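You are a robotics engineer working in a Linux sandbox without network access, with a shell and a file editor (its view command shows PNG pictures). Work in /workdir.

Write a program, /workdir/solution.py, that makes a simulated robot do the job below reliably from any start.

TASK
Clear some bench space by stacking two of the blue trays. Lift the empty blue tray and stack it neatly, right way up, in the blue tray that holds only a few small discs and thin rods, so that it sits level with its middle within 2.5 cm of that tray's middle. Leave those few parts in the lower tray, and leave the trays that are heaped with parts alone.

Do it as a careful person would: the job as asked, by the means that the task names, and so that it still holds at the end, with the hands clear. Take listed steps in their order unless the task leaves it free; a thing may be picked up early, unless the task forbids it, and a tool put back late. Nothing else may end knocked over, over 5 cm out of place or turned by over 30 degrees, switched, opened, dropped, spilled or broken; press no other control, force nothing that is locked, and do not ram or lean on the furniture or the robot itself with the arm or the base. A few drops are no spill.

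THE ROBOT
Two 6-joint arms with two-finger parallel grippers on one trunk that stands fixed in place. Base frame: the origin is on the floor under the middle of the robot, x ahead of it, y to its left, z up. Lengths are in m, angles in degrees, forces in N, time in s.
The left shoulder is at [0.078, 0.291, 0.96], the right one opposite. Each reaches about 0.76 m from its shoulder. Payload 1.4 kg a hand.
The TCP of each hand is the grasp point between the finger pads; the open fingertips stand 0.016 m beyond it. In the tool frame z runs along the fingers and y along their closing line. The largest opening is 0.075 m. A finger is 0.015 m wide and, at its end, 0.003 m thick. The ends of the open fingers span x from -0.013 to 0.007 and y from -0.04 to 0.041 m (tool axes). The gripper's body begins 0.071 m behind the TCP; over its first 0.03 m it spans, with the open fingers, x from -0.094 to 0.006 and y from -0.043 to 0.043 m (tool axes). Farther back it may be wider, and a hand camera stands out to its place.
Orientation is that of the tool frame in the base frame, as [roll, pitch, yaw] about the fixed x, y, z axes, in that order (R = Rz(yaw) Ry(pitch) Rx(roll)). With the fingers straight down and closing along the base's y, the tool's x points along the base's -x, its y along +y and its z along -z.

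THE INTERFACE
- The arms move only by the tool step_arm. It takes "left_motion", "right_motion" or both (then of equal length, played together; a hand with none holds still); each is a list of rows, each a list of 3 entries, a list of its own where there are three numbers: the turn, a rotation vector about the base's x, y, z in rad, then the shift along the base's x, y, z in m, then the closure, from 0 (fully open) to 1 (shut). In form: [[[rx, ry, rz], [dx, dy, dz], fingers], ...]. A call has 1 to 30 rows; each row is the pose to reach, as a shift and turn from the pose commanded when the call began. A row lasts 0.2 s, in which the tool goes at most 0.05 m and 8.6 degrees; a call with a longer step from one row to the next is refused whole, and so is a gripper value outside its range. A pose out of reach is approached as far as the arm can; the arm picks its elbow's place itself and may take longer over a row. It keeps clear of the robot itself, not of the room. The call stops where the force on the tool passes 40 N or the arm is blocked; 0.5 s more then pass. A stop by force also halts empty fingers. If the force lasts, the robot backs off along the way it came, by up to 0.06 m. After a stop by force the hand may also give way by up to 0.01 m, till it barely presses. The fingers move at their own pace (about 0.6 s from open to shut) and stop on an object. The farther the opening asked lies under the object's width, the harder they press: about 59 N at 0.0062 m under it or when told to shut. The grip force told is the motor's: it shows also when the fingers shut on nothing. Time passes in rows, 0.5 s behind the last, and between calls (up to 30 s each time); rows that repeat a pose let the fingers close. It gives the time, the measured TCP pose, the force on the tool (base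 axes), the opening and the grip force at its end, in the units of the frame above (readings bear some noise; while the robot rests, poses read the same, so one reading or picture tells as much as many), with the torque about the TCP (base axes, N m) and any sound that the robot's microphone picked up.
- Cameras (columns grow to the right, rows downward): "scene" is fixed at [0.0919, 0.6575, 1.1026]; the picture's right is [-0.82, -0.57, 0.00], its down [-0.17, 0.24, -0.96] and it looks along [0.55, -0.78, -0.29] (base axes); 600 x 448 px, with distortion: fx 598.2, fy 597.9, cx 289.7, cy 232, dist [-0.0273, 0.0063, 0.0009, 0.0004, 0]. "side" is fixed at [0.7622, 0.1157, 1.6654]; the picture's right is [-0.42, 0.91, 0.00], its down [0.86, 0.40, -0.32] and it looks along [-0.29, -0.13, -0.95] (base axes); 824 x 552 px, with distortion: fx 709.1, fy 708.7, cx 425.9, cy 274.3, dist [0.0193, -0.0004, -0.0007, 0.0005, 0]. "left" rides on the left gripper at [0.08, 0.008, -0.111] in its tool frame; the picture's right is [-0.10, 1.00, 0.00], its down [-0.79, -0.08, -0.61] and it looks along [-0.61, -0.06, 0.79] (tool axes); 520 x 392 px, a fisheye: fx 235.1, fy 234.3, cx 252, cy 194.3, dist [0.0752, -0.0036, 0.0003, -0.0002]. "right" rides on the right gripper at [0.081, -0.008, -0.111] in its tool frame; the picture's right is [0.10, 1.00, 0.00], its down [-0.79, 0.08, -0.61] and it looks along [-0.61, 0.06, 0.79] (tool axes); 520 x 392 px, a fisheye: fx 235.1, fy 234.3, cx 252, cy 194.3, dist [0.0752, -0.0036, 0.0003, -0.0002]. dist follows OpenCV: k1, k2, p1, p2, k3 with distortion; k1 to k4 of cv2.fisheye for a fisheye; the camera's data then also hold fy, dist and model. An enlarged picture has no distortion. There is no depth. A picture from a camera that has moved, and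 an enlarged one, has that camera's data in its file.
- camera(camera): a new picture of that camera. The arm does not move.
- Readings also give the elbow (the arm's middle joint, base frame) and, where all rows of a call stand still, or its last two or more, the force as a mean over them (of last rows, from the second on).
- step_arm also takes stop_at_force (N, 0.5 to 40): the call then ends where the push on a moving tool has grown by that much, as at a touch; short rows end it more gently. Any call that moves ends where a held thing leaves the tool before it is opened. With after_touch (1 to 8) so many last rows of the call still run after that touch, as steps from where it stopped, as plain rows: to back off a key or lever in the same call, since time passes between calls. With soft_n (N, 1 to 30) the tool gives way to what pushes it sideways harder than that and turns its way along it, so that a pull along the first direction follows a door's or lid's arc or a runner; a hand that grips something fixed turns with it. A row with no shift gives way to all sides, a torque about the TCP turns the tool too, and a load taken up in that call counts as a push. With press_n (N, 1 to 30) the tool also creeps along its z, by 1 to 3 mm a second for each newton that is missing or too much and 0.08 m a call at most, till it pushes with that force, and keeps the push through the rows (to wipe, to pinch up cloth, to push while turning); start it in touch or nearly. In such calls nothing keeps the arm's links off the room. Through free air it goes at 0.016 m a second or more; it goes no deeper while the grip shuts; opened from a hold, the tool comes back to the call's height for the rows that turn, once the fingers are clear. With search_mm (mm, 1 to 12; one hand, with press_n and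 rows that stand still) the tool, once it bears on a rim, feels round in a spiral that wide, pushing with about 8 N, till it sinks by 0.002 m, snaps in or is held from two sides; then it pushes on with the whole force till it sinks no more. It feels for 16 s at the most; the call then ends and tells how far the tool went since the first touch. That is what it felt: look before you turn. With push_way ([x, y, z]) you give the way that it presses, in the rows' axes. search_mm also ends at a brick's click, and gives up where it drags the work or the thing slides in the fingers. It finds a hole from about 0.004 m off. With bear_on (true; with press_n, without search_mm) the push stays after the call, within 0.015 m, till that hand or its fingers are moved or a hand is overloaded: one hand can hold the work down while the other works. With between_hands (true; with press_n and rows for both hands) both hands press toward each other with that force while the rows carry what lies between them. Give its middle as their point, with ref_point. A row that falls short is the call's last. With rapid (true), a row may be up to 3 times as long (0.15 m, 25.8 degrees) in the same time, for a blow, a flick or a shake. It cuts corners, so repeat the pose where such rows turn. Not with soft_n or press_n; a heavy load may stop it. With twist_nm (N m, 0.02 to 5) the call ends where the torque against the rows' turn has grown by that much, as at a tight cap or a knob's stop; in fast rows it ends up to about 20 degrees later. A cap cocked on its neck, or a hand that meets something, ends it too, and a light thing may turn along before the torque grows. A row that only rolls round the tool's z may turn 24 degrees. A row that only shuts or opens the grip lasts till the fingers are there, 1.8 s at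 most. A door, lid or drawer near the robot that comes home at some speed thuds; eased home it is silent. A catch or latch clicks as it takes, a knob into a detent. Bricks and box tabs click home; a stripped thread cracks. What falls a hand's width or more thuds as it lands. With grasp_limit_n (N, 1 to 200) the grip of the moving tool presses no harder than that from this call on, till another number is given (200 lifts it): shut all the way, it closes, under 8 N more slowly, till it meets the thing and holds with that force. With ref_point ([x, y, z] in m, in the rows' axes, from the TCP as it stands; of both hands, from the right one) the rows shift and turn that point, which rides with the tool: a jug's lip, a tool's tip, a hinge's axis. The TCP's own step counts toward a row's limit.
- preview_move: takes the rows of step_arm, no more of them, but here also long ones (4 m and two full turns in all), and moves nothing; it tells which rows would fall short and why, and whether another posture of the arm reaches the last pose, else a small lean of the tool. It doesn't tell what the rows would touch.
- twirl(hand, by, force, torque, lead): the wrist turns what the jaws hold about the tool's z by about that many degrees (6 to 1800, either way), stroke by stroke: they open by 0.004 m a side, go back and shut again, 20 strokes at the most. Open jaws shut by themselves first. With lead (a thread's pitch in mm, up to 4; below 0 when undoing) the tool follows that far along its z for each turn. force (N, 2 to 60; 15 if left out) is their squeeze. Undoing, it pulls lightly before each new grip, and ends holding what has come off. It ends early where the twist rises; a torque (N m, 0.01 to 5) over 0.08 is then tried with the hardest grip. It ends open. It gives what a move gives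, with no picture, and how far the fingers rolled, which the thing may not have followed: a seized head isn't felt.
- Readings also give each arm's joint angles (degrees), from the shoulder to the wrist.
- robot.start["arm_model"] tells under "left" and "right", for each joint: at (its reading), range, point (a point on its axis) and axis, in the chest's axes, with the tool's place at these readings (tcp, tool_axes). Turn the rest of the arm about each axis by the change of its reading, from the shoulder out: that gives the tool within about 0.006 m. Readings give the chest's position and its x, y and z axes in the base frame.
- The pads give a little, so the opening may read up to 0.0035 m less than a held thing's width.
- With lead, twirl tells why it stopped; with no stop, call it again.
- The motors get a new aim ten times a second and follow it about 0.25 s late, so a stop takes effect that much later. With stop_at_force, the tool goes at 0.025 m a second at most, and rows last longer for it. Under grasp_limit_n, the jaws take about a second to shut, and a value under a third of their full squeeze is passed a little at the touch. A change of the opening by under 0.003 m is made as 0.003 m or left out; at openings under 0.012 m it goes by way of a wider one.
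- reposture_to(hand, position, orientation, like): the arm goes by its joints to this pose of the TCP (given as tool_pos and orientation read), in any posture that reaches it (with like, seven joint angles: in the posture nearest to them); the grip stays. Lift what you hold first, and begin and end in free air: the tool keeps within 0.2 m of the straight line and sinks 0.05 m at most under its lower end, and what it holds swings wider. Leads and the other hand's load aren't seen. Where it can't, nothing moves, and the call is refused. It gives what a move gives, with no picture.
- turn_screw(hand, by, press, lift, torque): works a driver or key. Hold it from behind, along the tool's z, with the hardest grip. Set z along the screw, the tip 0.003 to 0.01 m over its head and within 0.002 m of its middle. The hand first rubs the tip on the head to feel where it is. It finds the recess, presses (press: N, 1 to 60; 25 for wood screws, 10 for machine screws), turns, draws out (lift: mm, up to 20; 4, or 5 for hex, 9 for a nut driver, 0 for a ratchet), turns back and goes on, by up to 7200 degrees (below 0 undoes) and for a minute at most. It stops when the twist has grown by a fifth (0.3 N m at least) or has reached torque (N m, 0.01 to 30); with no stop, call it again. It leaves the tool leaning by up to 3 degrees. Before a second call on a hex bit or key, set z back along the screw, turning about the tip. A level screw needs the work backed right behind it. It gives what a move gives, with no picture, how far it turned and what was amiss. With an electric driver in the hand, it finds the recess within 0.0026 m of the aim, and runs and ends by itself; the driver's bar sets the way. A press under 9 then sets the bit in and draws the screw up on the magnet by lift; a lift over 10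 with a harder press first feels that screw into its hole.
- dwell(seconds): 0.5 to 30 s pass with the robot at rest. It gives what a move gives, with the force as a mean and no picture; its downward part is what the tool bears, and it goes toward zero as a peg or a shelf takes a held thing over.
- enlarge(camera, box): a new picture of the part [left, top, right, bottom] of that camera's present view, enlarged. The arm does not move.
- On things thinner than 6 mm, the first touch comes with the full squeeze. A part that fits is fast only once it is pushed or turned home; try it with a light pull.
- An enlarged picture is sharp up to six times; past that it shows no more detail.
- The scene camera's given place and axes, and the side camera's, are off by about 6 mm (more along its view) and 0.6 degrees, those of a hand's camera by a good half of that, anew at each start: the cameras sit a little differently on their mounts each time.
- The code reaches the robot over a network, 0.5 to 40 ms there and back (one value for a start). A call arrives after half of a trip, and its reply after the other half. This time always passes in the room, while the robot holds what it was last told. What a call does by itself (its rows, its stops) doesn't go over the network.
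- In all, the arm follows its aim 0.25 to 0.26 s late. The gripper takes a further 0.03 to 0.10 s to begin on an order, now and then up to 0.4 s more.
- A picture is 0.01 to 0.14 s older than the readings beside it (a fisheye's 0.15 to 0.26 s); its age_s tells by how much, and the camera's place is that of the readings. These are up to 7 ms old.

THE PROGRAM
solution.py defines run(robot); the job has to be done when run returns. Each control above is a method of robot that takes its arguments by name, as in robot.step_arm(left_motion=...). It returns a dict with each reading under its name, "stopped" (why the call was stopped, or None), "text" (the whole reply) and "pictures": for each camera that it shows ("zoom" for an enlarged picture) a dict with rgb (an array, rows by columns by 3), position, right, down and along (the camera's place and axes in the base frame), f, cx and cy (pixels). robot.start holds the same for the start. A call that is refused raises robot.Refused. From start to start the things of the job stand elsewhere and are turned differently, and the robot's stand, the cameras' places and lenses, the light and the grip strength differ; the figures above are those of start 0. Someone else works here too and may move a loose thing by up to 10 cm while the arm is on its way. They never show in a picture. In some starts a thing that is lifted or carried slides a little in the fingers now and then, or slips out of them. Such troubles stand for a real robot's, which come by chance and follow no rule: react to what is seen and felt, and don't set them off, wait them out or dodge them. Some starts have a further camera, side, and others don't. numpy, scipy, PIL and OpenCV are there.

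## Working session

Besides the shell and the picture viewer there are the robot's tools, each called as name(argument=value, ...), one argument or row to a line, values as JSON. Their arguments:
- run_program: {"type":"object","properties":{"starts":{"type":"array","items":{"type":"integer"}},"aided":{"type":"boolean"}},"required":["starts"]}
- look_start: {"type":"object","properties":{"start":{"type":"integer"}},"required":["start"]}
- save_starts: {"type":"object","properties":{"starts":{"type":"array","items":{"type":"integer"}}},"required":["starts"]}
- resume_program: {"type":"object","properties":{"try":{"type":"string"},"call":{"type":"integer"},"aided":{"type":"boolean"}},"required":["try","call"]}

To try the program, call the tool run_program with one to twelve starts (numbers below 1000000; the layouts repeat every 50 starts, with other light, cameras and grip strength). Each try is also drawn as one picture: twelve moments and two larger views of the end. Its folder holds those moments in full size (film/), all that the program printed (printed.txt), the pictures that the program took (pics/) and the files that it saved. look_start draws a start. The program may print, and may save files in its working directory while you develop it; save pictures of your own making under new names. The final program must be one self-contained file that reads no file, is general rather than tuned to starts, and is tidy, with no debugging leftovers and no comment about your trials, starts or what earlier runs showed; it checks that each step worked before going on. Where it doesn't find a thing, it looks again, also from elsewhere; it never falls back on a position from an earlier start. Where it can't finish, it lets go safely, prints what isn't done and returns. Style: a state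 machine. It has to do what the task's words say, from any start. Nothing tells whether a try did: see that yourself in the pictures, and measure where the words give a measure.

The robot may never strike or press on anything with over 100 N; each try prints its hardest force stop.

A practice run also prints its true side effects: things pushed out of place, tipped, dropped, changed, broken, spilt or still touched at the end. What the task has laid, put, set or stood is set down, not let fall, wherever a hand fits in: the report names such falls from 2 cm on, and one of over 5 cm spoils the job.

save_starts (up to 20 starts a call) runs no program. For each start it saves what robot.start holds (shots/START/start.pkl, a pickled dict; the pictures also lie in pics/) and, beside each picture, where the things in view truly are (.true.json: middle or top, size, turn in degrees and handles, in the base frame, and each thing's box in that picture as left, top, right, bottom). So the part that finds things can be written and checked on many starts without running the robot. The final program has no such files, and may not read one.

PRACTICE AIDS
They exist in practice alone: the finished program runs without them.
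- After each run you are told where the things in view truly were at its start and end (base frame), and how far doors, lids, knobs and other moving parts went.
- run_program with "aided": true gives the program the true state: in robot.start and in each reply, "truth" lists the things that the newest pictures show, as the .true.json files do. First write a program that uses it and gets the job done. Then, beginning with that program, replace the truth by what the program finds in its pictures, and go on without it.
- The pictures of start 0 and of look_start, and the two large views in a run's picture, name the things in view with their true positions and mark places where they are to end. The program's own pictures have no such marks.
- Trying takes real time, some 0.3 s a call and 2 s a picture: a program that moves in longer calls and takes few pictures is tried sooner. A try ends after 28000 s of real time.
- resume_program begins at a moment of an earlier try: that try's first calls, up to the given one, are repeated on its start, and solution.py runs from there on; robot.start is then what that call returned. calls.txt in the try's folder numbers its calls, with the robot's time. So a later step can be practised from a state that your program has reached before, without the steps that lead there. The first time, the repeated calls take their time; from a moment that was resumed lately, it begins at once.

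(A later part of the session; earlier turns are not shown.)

View /workdir/pics/m_scene0.png

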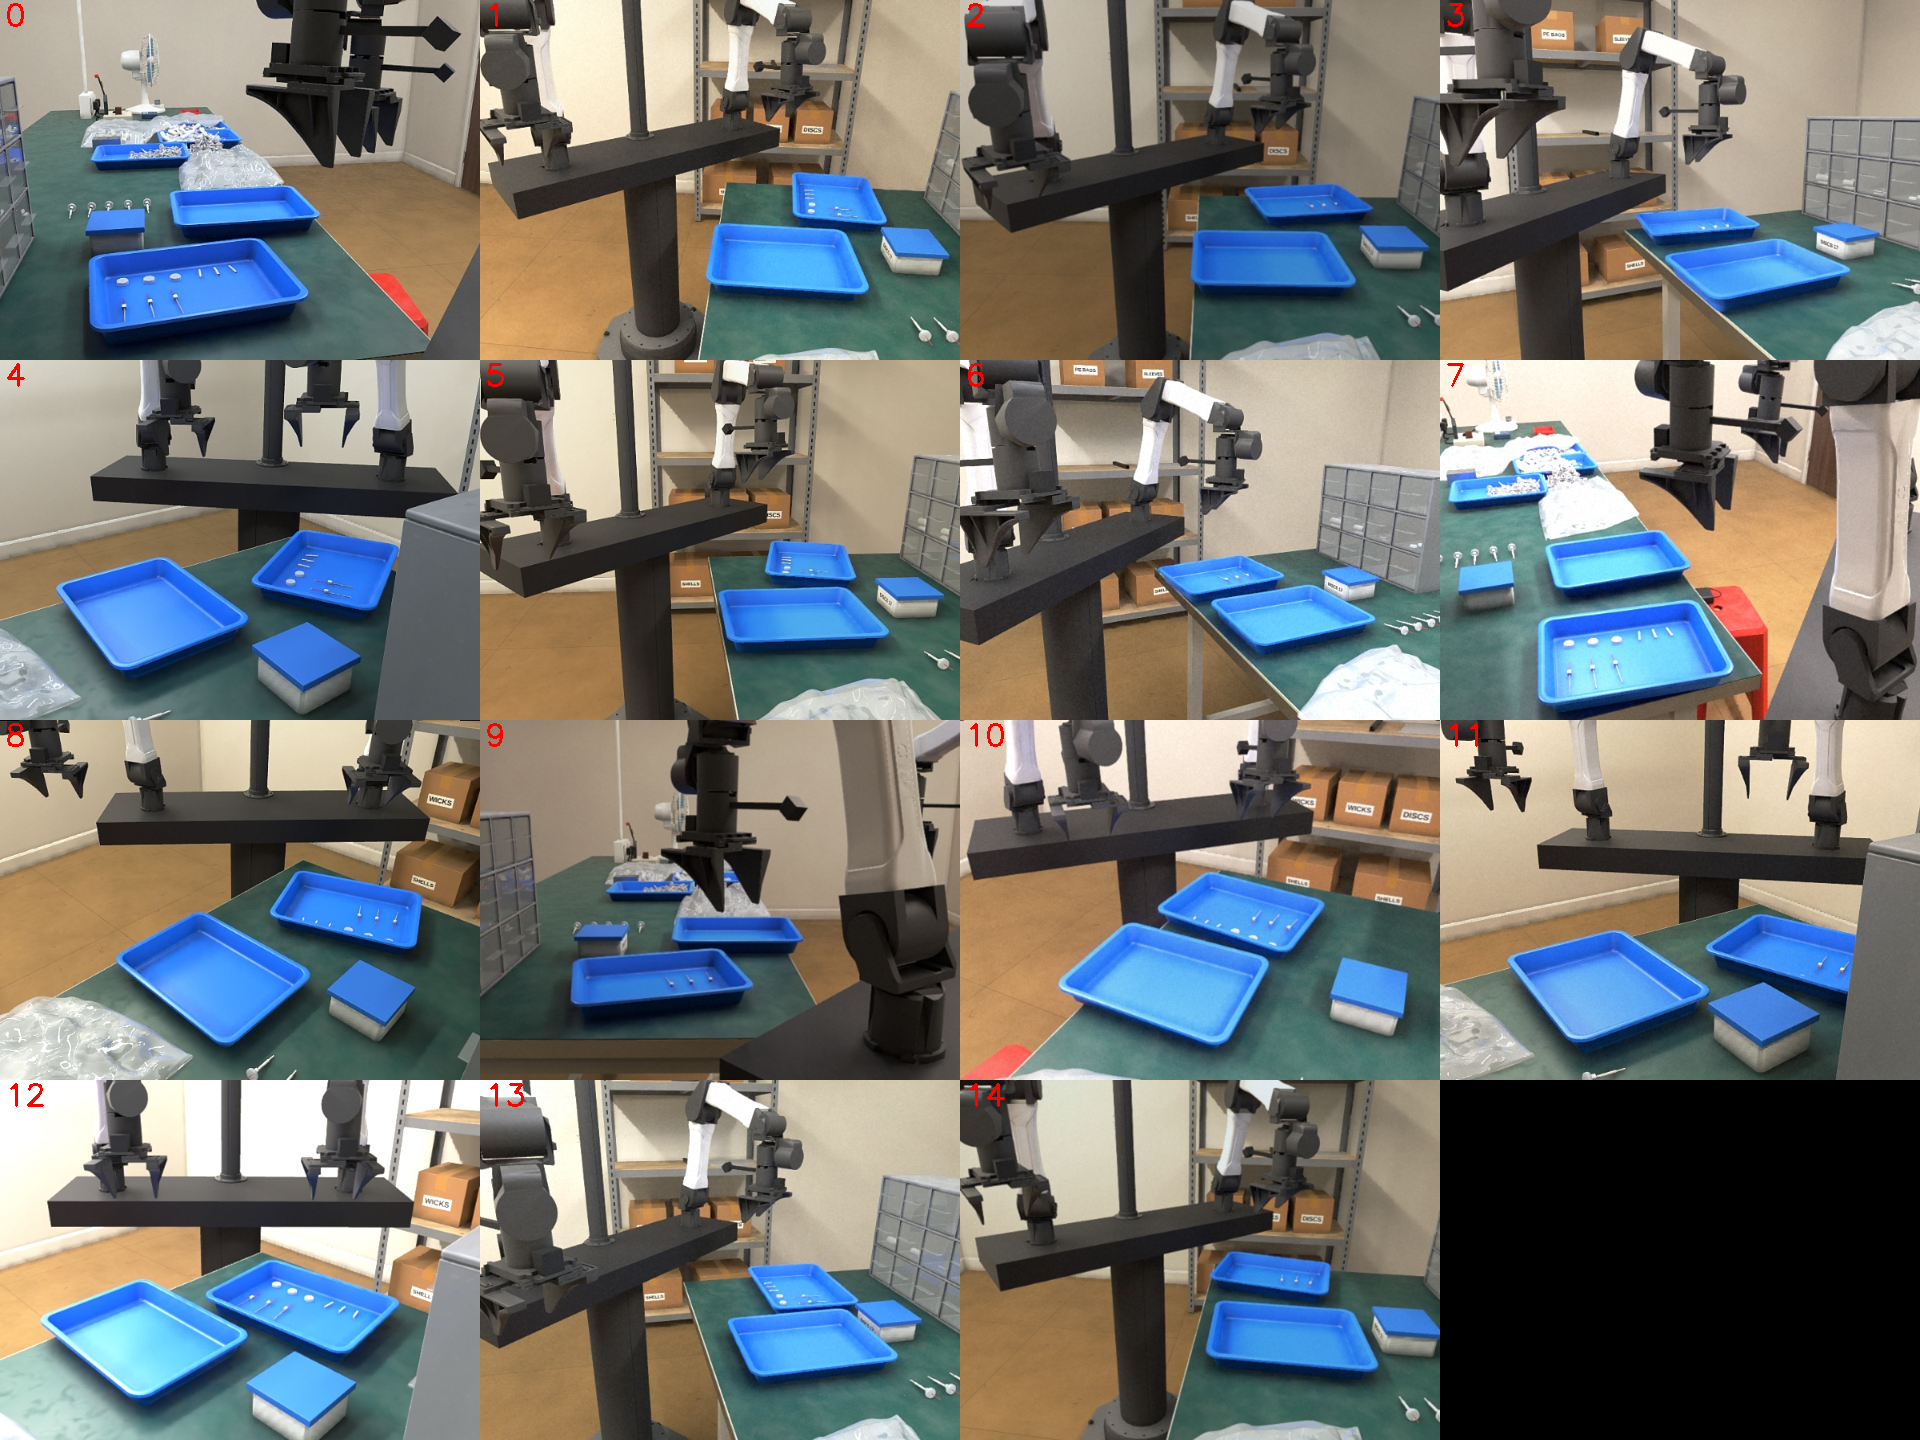

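View /workdir/pics/m_side0.png

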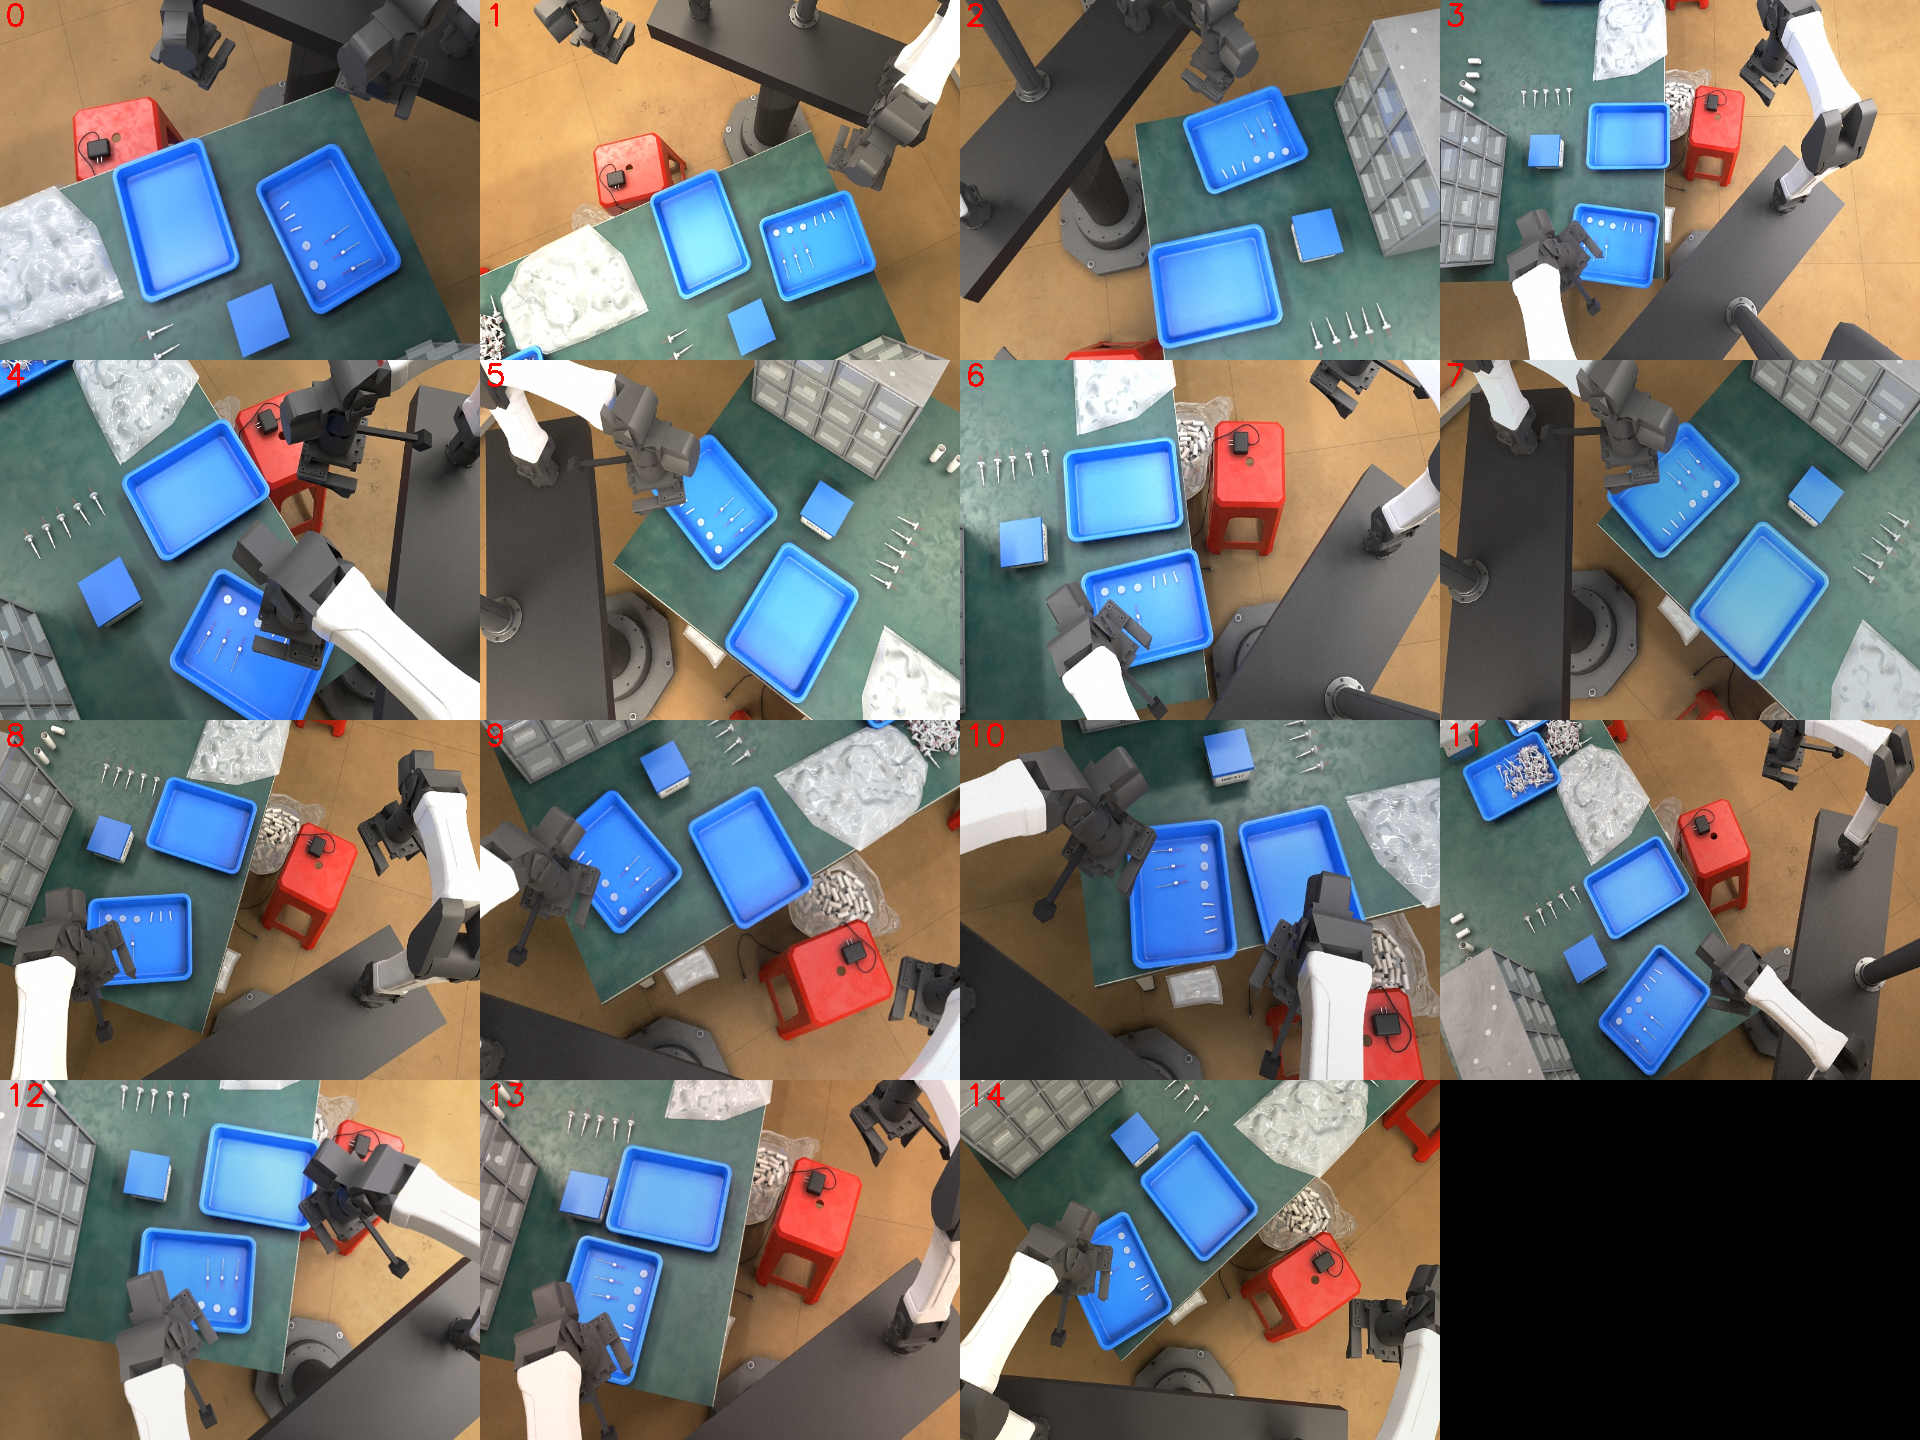

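View /workdir/pics/m_scene1.png

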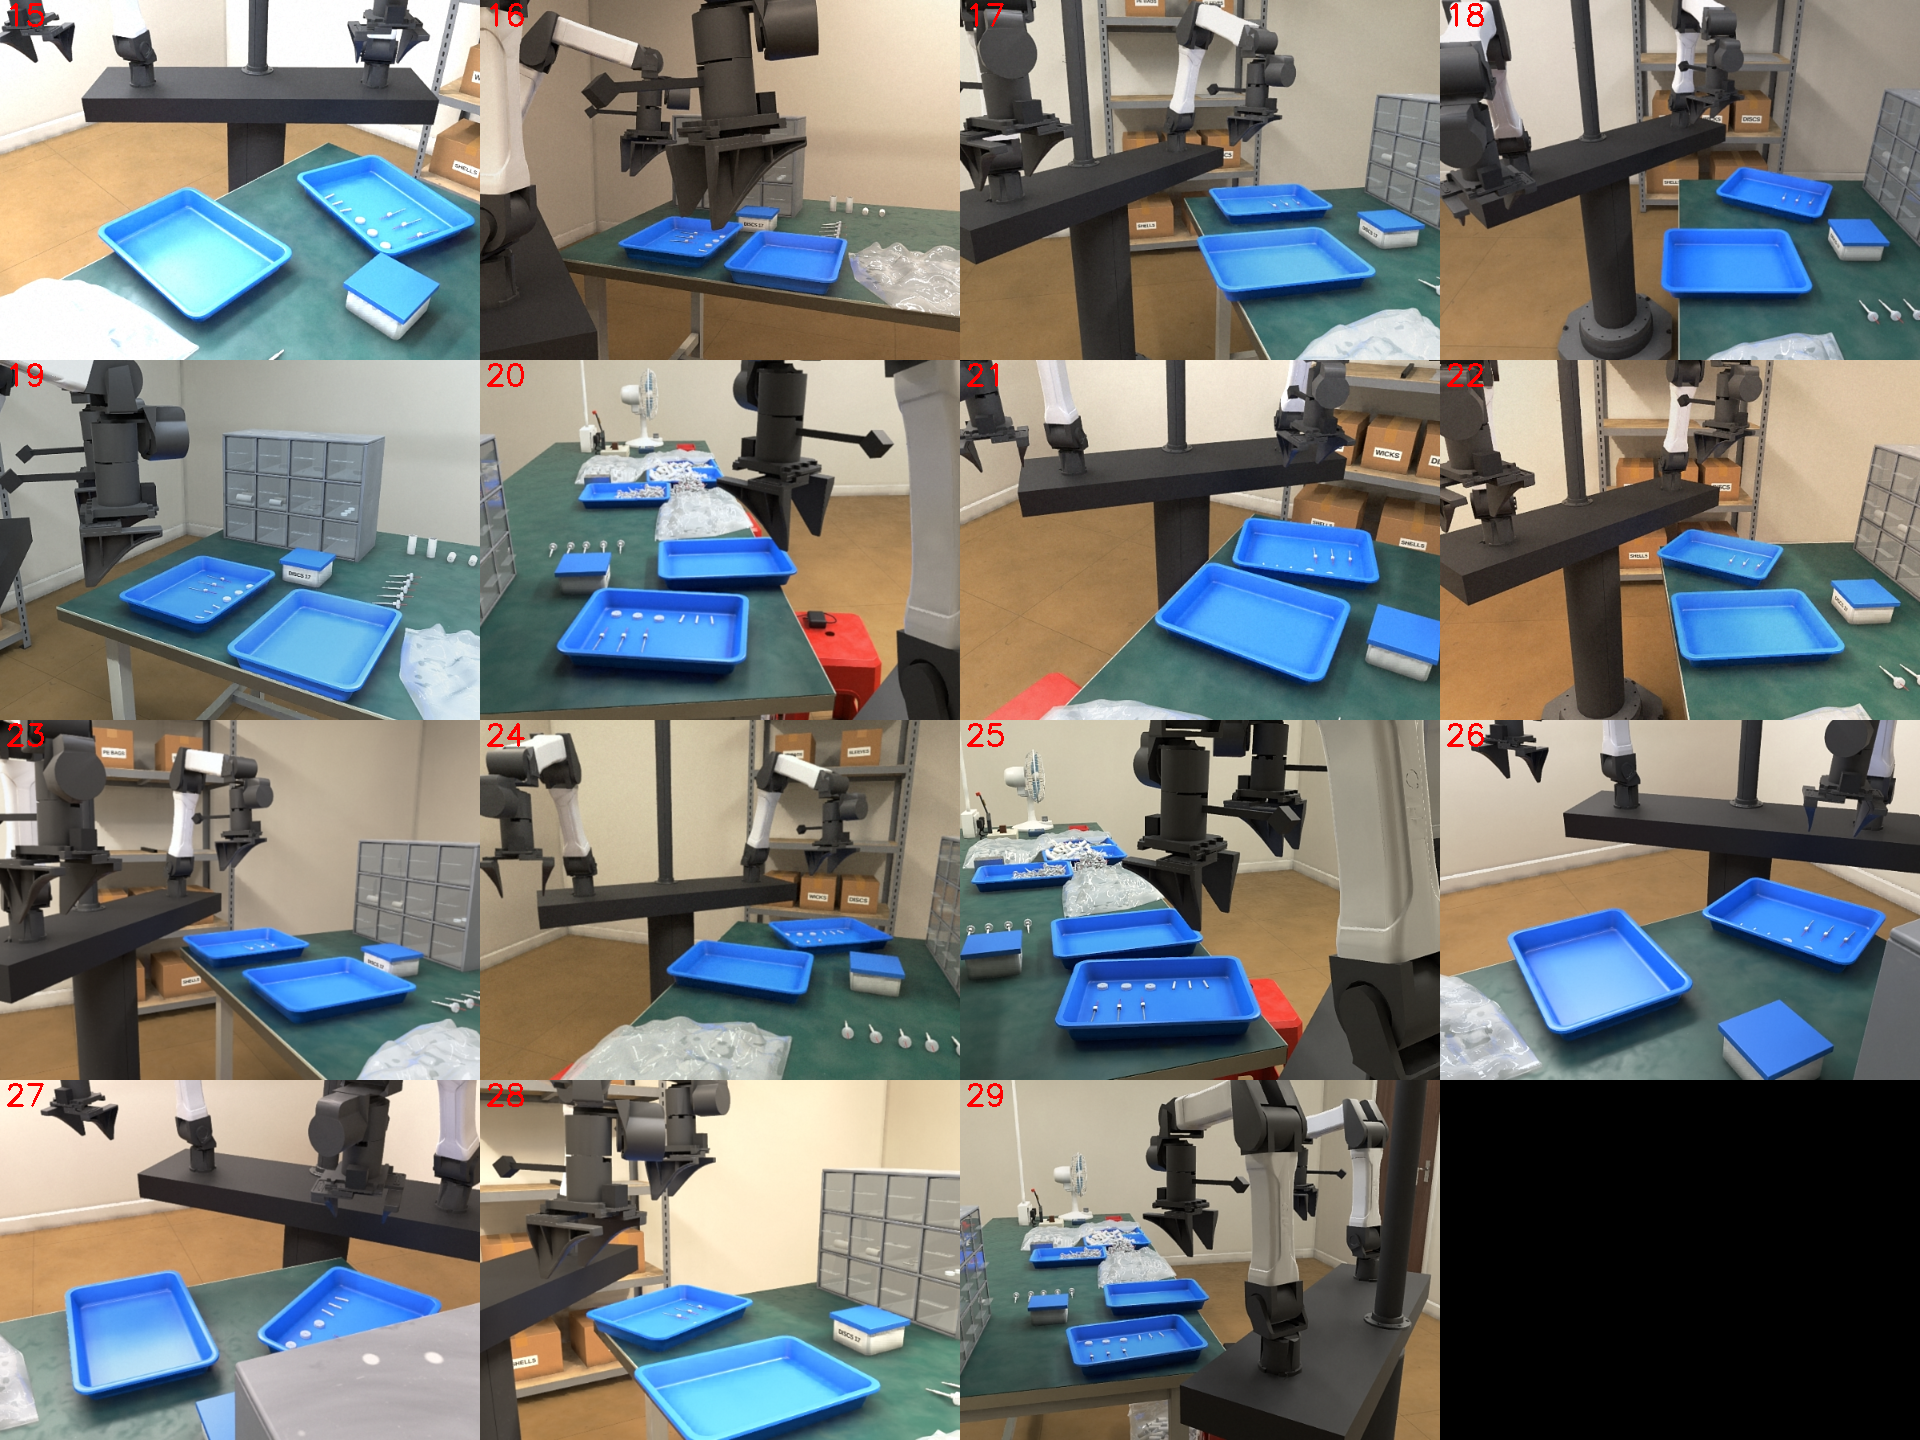

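View /workdir/pics/m_side1.png

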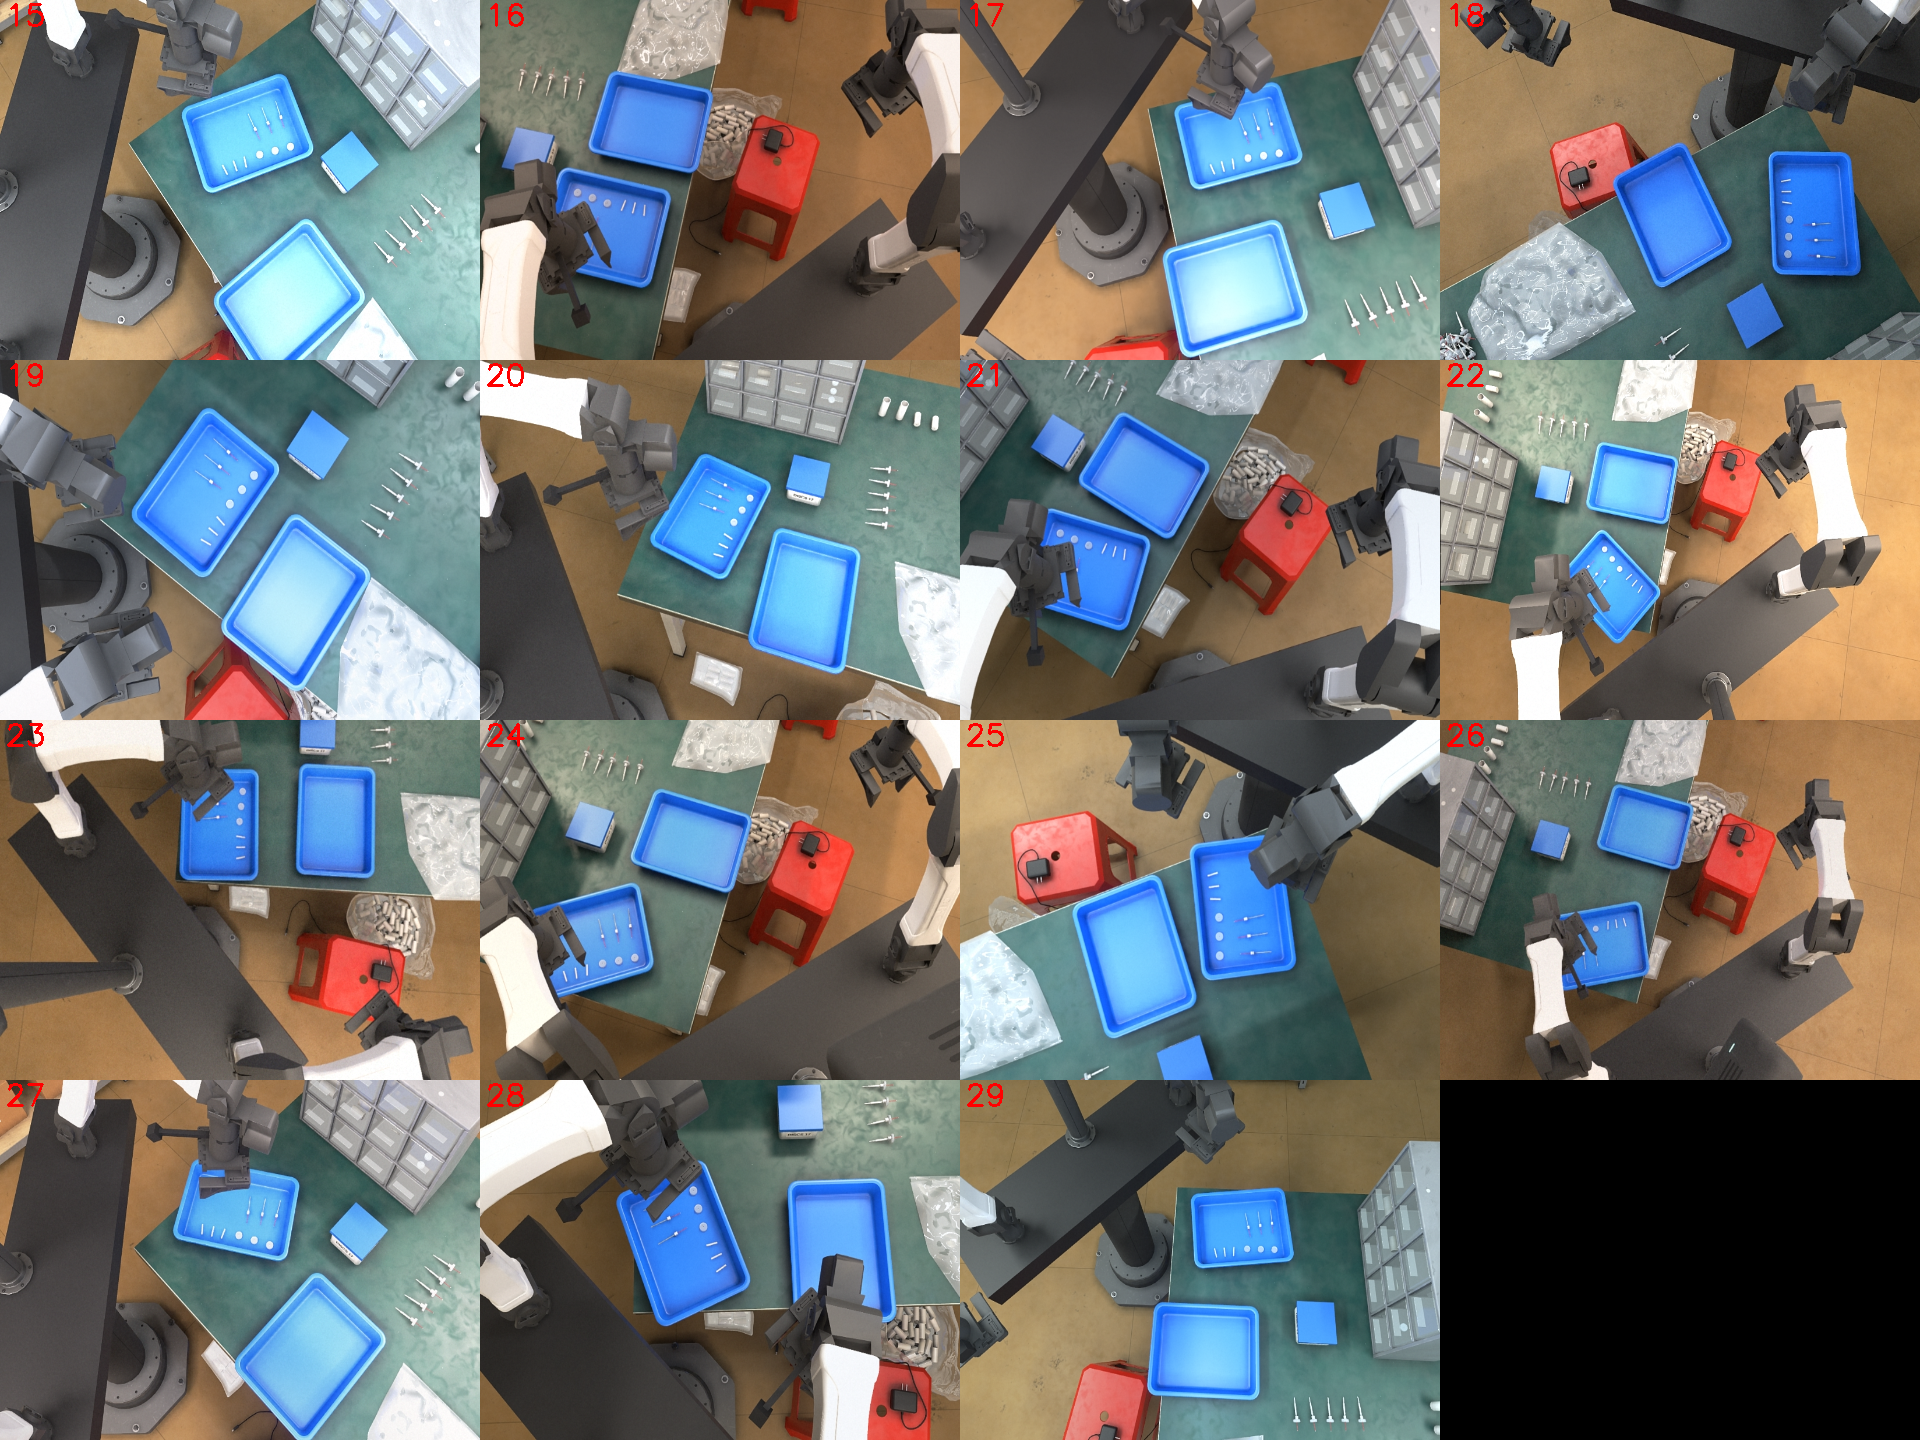

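```bash
cd /workdir; python3 -c "
import cv2,numpy as np
ims=[]
for i in [0,1,4,9,12,19]:
  for cam in ['left','right']:
    im=cv2.imread(f'shots/{i}/pics/000_{cam}.png'); cv2.putText(im,str(i)+cam,(5,25),0,1,(0,0,255),2); ims.append(im)
cv2.imwrite('pics/m_hand.png',np.vstack([np.hstack(ims[j*4:j*4+4]) for j in range(3)]))
"
cat > solution.py <<'E'
import numpy as np, pickle
def run(robot):
    t=[x for x in robot.start['truth'] if x['name']=='spare tray'] if isinstance(robot.start['truth'],list) else robot.start['truth']
    print(robot.start['truth'])
    r=robot.enlarge(camera='scene',box=[300,225,420,315])
    print(r['text']); print({k:v for k,v in r['pictures']['zoom'].items() if k!='rgb'})
    r=robot.enlarge(camera='scene',box=[100,340,220,430])
    r=robot.enlarge(camera='side',box=[190,200,330,300])
    r=robot.enlarge(camera='side',box=[180,200,440,480])
    r=robot.camera(camera='left')
    print(r['text'])
    print(r.keys())
    r=robot.preview_move(left_motion=[[[0,0,0],[0.2,-0.2,-0.1],0],[[0,0,0],[0.3,-0.25,-0.1],0]])
    print(r)
    r=robot.step_arm(left_motion=[[[0,0,0],[0.0,0.0,0.01*k],0] for k in range(1,4)])
    print(r['text']); print(r.keys(), r['pictures'].keys())
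    r=robot.dwell(seconds=0.5)
    print(r['text']); print(r.keys(), r['pictures'].keys())
E
```

```text
(no output)
```

run_program(
  starts=[0],
  aided=true,
)

```text
start 0: the program ran to its end; ended at 2 s after 8 calls; force stops 0; side effects: none; picture: runs/003_start0/film.png
truly, at the start (base frame, m): spare tray middle [0.627, -0.125, 0.768], turned 135.0 degrees; kit tray middle [0.504, 0.182, 0.768], turned -39.0 degrees; wired heater core middle [0.507, 0.211, 0.757], turned 56.0 degrees; insulating sleeve middle [0.5, 0.084, 0.755], turned 61.0 degrees; insulating sleeve middle [0.517, 0.105, 0.755], turned 52.0 degrees; insulating sleeve middle [0.534, 0.126, 0.755], turned 43.0 degrees; wired heater core middle [0.528, 0.242, 0.757], turned 52.0 degrees; wired heater core middle [0.548, 0.272, 0.757], turned 49.0 degrees
truly, at the end (base frame, m): spare tray middle [0.627, -0.125, 0.768], turned 135.0 degrees; kit tray middle [0.504, 0.182, 0.768], turned -39.0 degrees; insulating sleeve middle [0.5, 0.084, 0.755], turned 61.0 degrees; wired heater core middle [0.507, 0.211, 0.757], turned 56.0 degrees; insulating sleeve middle [0.517, 0.105, 0.755], turned 52.0 degrees; insulating sleeve middle [0.534, 0.126, 0.755], turned 43.0 degrees; wired heater core middle [0.528, 0.242, 0.757], turned 52.0 degrees; wired heater core middle [0.548, 0.272, 0.757], turned 49.0 degrees
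.753, 0.76]}], 'pictures': {}}
time_s: 1.3
left_tool_pos: [0.293, 0.1624, 1.0245]
left_orientation: [179.9, 0.6, -180.0]
left_ft_force: [-4.1, 1.5, -3.1]
left_torque: [0.0, -0.01, 0.0]
left_gripper_width: 0.075
left_gripper_force: 0.1
left_joint angles: [26.7, 8.5, 0.0, 85.2, 85.8, 90.4, 26.6]
left_elbow: [0.1132, 0.2733, 1.2212]
right_tool_pos: [0.357, -0.1648, 0.9427]
right_orientation: [179.6, -0.1, -179.8]
right_ft_force: [-0.2, -1.3, 1.0]
right_torque: [0.03, 0.0, 0.0]
right_gripper_width: 0.075
right_gripper_force: 0.1
right_joint angles: [21.5, 21.2, 0.0, 87.8, 70.9, 89.6, 21.3]
right_elbow: [0.1679, -0.2578, 1.206]
left joints allow a turn about the tool's z of: [150.0, -90.0]
chest position: [-0.0002, 0.0001, 0.96]
chest axes: [[1.0, 0.0, 0.0], [0.0, 1.0, 0.0], [0.0, 0.0, 1.0]]
dict_keys(['stopped', 'text', 'time_s', 'left_tool_pos', 'left_orientation', 'left_ft_force', 'left_torque', 'left_gripper_width', 'left_gripper_force', 'left_joint angles', 'left_elbow', 'right_tool_pos', 'right_orientation', 'right_ft_force', 'right_torque', 'right_gripper_width', 'right_gripper_force', 'right_joint angles', 'right_elbow', "left joints allow a turn about the tool's z of", 'chest position', 'chest axes', 'truth', 'pictures']) dict_keys([])
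time_s: 2.3
left_tool_pos: [0.2931, 0.1625, 1.0245]
left_orientation: [179.9, 0.7, -180.0]
left_ft_force: [-3.2, 1.7, -2.2]
left_mean force: [-3.01, 1.96, -2.42]
left_torque: [0.0, -0.05, -0.04]
left_gripper_width: 0.075
left_gripper_force: 0.1
left_joint angles: [26.6, 8.5, 0.0, 85.2, 85.8, 90.4, 26.6]
left_elbow: [0.1132, 0.2733, 1.2212]
right_tool_pos: [0.357, -0.1648, 0.9427]
right_orientation: [179.6, -0.1, -179.8]
right_ft_force: [-0.4, -0.8, -0.3]
right_mean force: [0.09, -0.31, 0.14]
right_torque: [-0.01, -0.02, -0.01]
right_gripper_width: 0.075
right_gripper_force: 0.0
right_joint angles: [21.5, 21.2, 0.0, 87.8, 70.9, 89.6, 21.3]
right_elbow: [0.1679, -0.2578, 1.206]
chest position: [-0.0002, 0.0001, 0.96]
chest axes: [[1.0, 0.0, 0.0], [0.0, 1.0, 0.0], [0.0, 0.0, 1.0]]
dict_keys(['stopped', 'text', 'time_s', 'left_tool_pos', 'left_orientation', 'left_ft_force', 'left_mean force', 'left_torque', 'left_gripper_width', 'left_gripper_force', 'left_joint angles', 'left_elbow', 'right_tool_pos', 'right_orientation', 'right_ft_force', 'right_mean force', 'right_torque', 'right_gripper_width', 'right_gripper_force', 'right_joint angles', 'right_elbow', 'chest position', 'chest axes', 'truth', 'pictures']) dict_keys([])
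```

View /workdir/pics/m_hand.png

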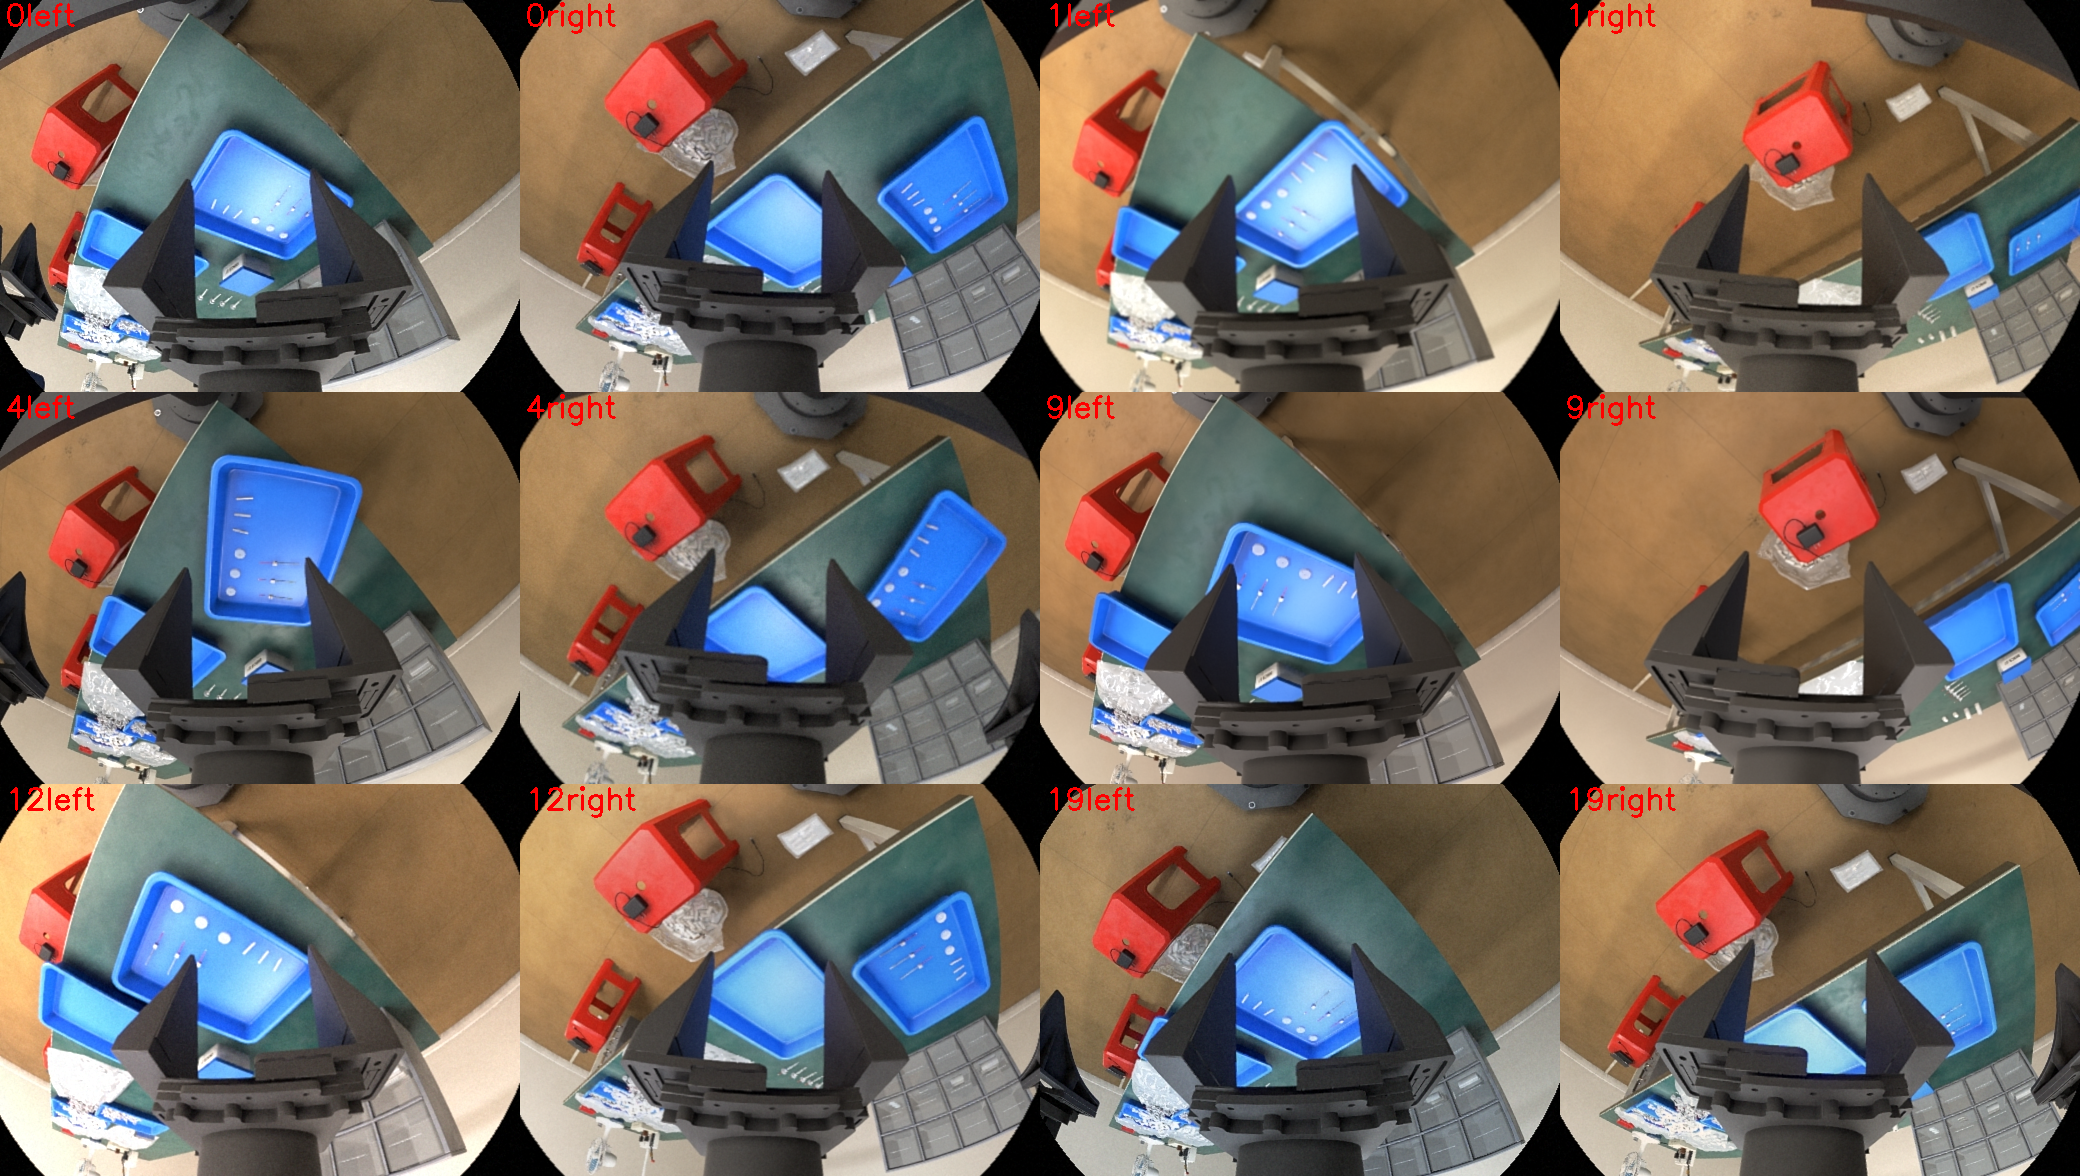

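```bash
cd /workdir; ls -R runs/003_start0 | head -50; cat runs/003_start0/calls.txt; cut -c1-1500 runs/003_start0/printed.txt | head -70
```

```text
runs/003_start0:
calls.txt
film
film.png
pics
printed.txt
solution.py

runs/003_start0/film:
00_0s.png
01_0s.png
02_0s.png
03_0s.png
04_0s.png
05_0s.png
06_2s.png
07_2s.png
08_2s.png
09_2s.png
10_2s.png
11_2s.png

runs/003_start0/pics:
000_left.json
000_left.png
000_right.json
000_right.png
000_scene.json
000_scene.png
000_side.json
000_side.png
001_zoom.json
001_zoom.png
002_zoom.json
002_zoom.png
003_zoom.json
003_zoom.png
004_zoom.json
004_zoom.png
005_left.json
005_left.png
1 0.1 s enlarge
2 0.1 s enlarge
3 0.1 s enlarge
4 0.1 s enlarge
5 0.1 s camera
6 0.1 s preview_move
7 1.3 s step_arm
8 2.3 s dwell
[{'name': 'spare tray', 'centre': [0.627, -0.125, 0.768], 'size': [0.215, 0.285, 0.036], 'yaw': 135.0, 'tilt': 0, 'foot_top_z': [0.75, 0.786]}, {'name': 'kit tray', 'centre': [0.504, 0.182, 0.768], 'size': [0.215, 0.285, 0.036], 'yaw': -39.0, 'tilt': 0, 'foot_top_z': [0.75, 0.786]}, {'name': 'wired heater core', 'centre': [0.507, 0.211, 0.757], 'size': [0.006, 0.006, 0.074], 'yaw': 56.0, 'tilt': 89, 'foot_top_z': [0.753, 0.76]}, {'name': 'insulating sleeve', 'centre': [0.5, 0.084, 0.755], 'size': [0.004, 0.003, 0.025], 'yaw': 61.0, 'tilt': 90, 'foot_top_z': [0.753, 0.757]}, {'name': 'insulating sleeve', 'centre': [0.517, 0.105, 0.755], 'size': [0.004, 0.003, 0.025], 'yaw': 52.0, 'tilt': 90, 'foot_top_z': [0.753, 0.757]}, {'name': 'insulating sleeve', 'centre': [0.534, 0.126, 0.755], 'size': [0.004, 0.003, 0.025], 'yaw': 43.0, 'tilt': 90, 'foot_top_z': [0.753, 0.757]}, {'name': 'wired heater core', 'centre': [0.528, 0.242, 0.757], 'size': [0.006, 0.006, 0.074], 'yaw': 52.0, 'tilt': 89, 'foot_top_z': [0.753, 0.76]}, {'name':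 'wired heater core', 'centre': [0.548, 0.272, 0.757], 'size': [0.006, 0.006, 0.074], 'yaw': 49.0, 'tilt': 89, 'foot_top_z': [0.753, 0.76]}]
4.95 times; it has an f, cx and cy of its own
{'position': array([0.0919, 0.6575, 1.1026]), 'right': array([-0.8192, -0.5736,  0.    ]), 'down': array([-0.1677,  0.2396, -0.9563]), 'along': array([ 0.5485, -0.7833, -0.2925]), 'f': 2963.4, 'cx': -48.7, 'cy': 34.8, 'age_s': 0.087}
taken
dict_keys(['stopped', 'text', 'taken', 'truth', 'pictures'])
{'stopped': None, 'text': 'left hand would fall short: row 1, 2 (row 1: joint 4 at its end (1 is at the shoulder); short by 0.115 m and 0.0 degrees; no clear posture reaches the last pose from here)', 'left hand would fall short': 'row 1, 2 (row 1: joint 4 at its end (1 is at the shoulder); short by 0.115 m and 0.0 degrees; no clear posture reaches the last pose from here)', 'truth': [{'name': 'spare tray', 'centre': [0.627, -0.125, 0.768], 'size': [0.215, 0.285, 0.036], 'yaw': 135.0, 'tilt': 0, 'foot_top_z': [0.75, 0.786]}, {'name': 'kit tray', 'centre': [0.504, 0.182, 0.768], 'size': [0.215, 0.285, 0.036], 'yaw': -39.0, 'tilt': 0, 'foot_top_z': [0.75, 0.786]}, {'name': 'wired heater core', 'centre': [0.507, 0.211, 0.757], 'size': [0.006, 0.006, 0.074], 'yaw': 56.0, 'tilt': 89, 'foot_top_z': [0.753, 0.76]}, {'name': 'insulating sleeve', 'centre': [0.5, 0.084, 0.755], 'size': [0.004, 0.003, 0.025], 'yaw': 61.0, 'tilt': 90, 'foot_top_z': [0.753, 0.757]}, {'name': 'insulating sleeve', 'centre': [0.517, 0.105, 0.755], 'size': [0.004, 0.003, 0.025], 'yaw': 52.0, 'tilt': 90, 'foot_top_z': [0.753, 0.757]}, {'name': 'insulating sleeve', 'centre': [0.534, 0.126, 0.755], 'size': [0.004, 0.003, 0.025], 'yaw': 43.0, 'tilt': 90, 'foot_top_z': [0.753, 0.757]}, {'name': 'wired heater core', 'centre': [0.528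, 0.242, 0.757], 'size': [0.006, 0.006, 0.074], 'yaw': 52.0, 'tilt': 89, 'foot_top_z': [0.753, 0.76]}, {'name': 'wired heater core', 'centre': [0.548, 0.272, 0.757], 'size': [0.006, 0.00
time_s: 1.3
left_tool_pos: [0.293, 0.1624, 1.0245]
left_orientation: [179.9, 0.6, -180.0]
left_ft_force: [-4.1, 1.5, -3.1]
left_torque: [0.0, -0.01, 0.0]
left_gripper_width: 0.075
left_gripper_force: 0.1
left_joint angles: [26.7, 8.5, 0.0, 85.2, 85.8, 90.4, 26.6]
left_elbow: [0.1132, 0.2733, 1.2212]
right_tool_pos: [0.357, -0.1648, 0.9427]
right_orientation: [179.6, -0.1, -179.8]
right_ft_force: [-0.2, -1.3, 1.0]
right_torque: [0.03, 0.0, 0.0]
right_gripper_width: 0.075
right_gripper_force: 0.1
right_joint angles: [21.5, 21.2, 0.0, 87.8, 70.9, 89.6, 21.3]
right_elbow: [0.1679, -0.2578, 1.206]
left joints allow a turn about the tool's z of: [150.0, -90.0]
chest position: [-0.0002, 0.0001, 0.96]
chest axes: [[1.0, 0.0, 0.0], [0.0, 1.0, 0.0], [0.0, 0.0, 1.0]]
dict_keys(['stopped', 'text', 'time_s', 'left_tool_pos', 'left_orientation', 'left_ft_force', 'left_torque', 'left_gripper_width', 'left_gripper_force', 'left_joint angles', 'left_elbow', 'right_tool_pos', 'right_orientation', 'right_ft_force', 'right_torque', 'right_gripper_width', 'right_gripper_force', 'right_joint angles', 'right_elbow', "left joints allow a turn about the tool's z of", 'chest position', 'chest axes', 'truth', 'pictures']) dict_keys([])
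time_s: 2.3
left_tool_pos: [0.2931, 0.1625, 1.0245]
left_orientation: [179.9, 0.7, -180.0]
left_ft_force: [-3.2, 1.7, -2.2]
left_mean force: [-3.01, 1.96, -2.42]
left_torque: [0.0, -0.05, -0.04]
left_gripper_width: 0.075
left_gripper_force: 0.1
left_joint angles: [26.6, 8.5, 0.0, 85.2, 85.8, 90.4, 26.6]
left_elbow: [0.1132, 0.2733, 1.2212]
right_tool_pos: [0.357, -0.1648, 0.9427]
right_orientation: [179.6, -0.1, -179.8]
right_ft_force: [-0.4, -0.8, -0.3]
right_mean force: [0.09, -0.31, 0.14]
right_torque: [-0.01, -0.02, -0.01]
right_gripper_width: 0.075
right_gripper_force: 0.0
right_joint angles: [21.5, 21.2, 0.0, 87.8, 70.9, 89.6, 21.3]
right_elbow: [0.1679, -0.2578, 1.206]
chest position: [-0.0002, 0.0001, 0.96]
chest axes: [[1.0, 0.0, 0.0], [0.0, 1.0, 0.0], [0.0, 0.0, 1.0]]
dict_keys(['stopped', 'text', 'time_s', 'left_tool_pos', 'left_orientation', 'left_ft_force', 'left_mean force', 'left_torque', 'left_gripper_width', 'left_gripper_force', 'left_joint angles', 'left_elbow', 'right_tool_pos', 'right_orientation', 'right_ft_force', 'right_mean force', 'right_torque', 'right_gripper_width', 'right_gripper_force', 'right_joint angles', 'right_elbow', 'chest position', 'chest axes', 'truth', 'pictures']) dict_keys([])
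```

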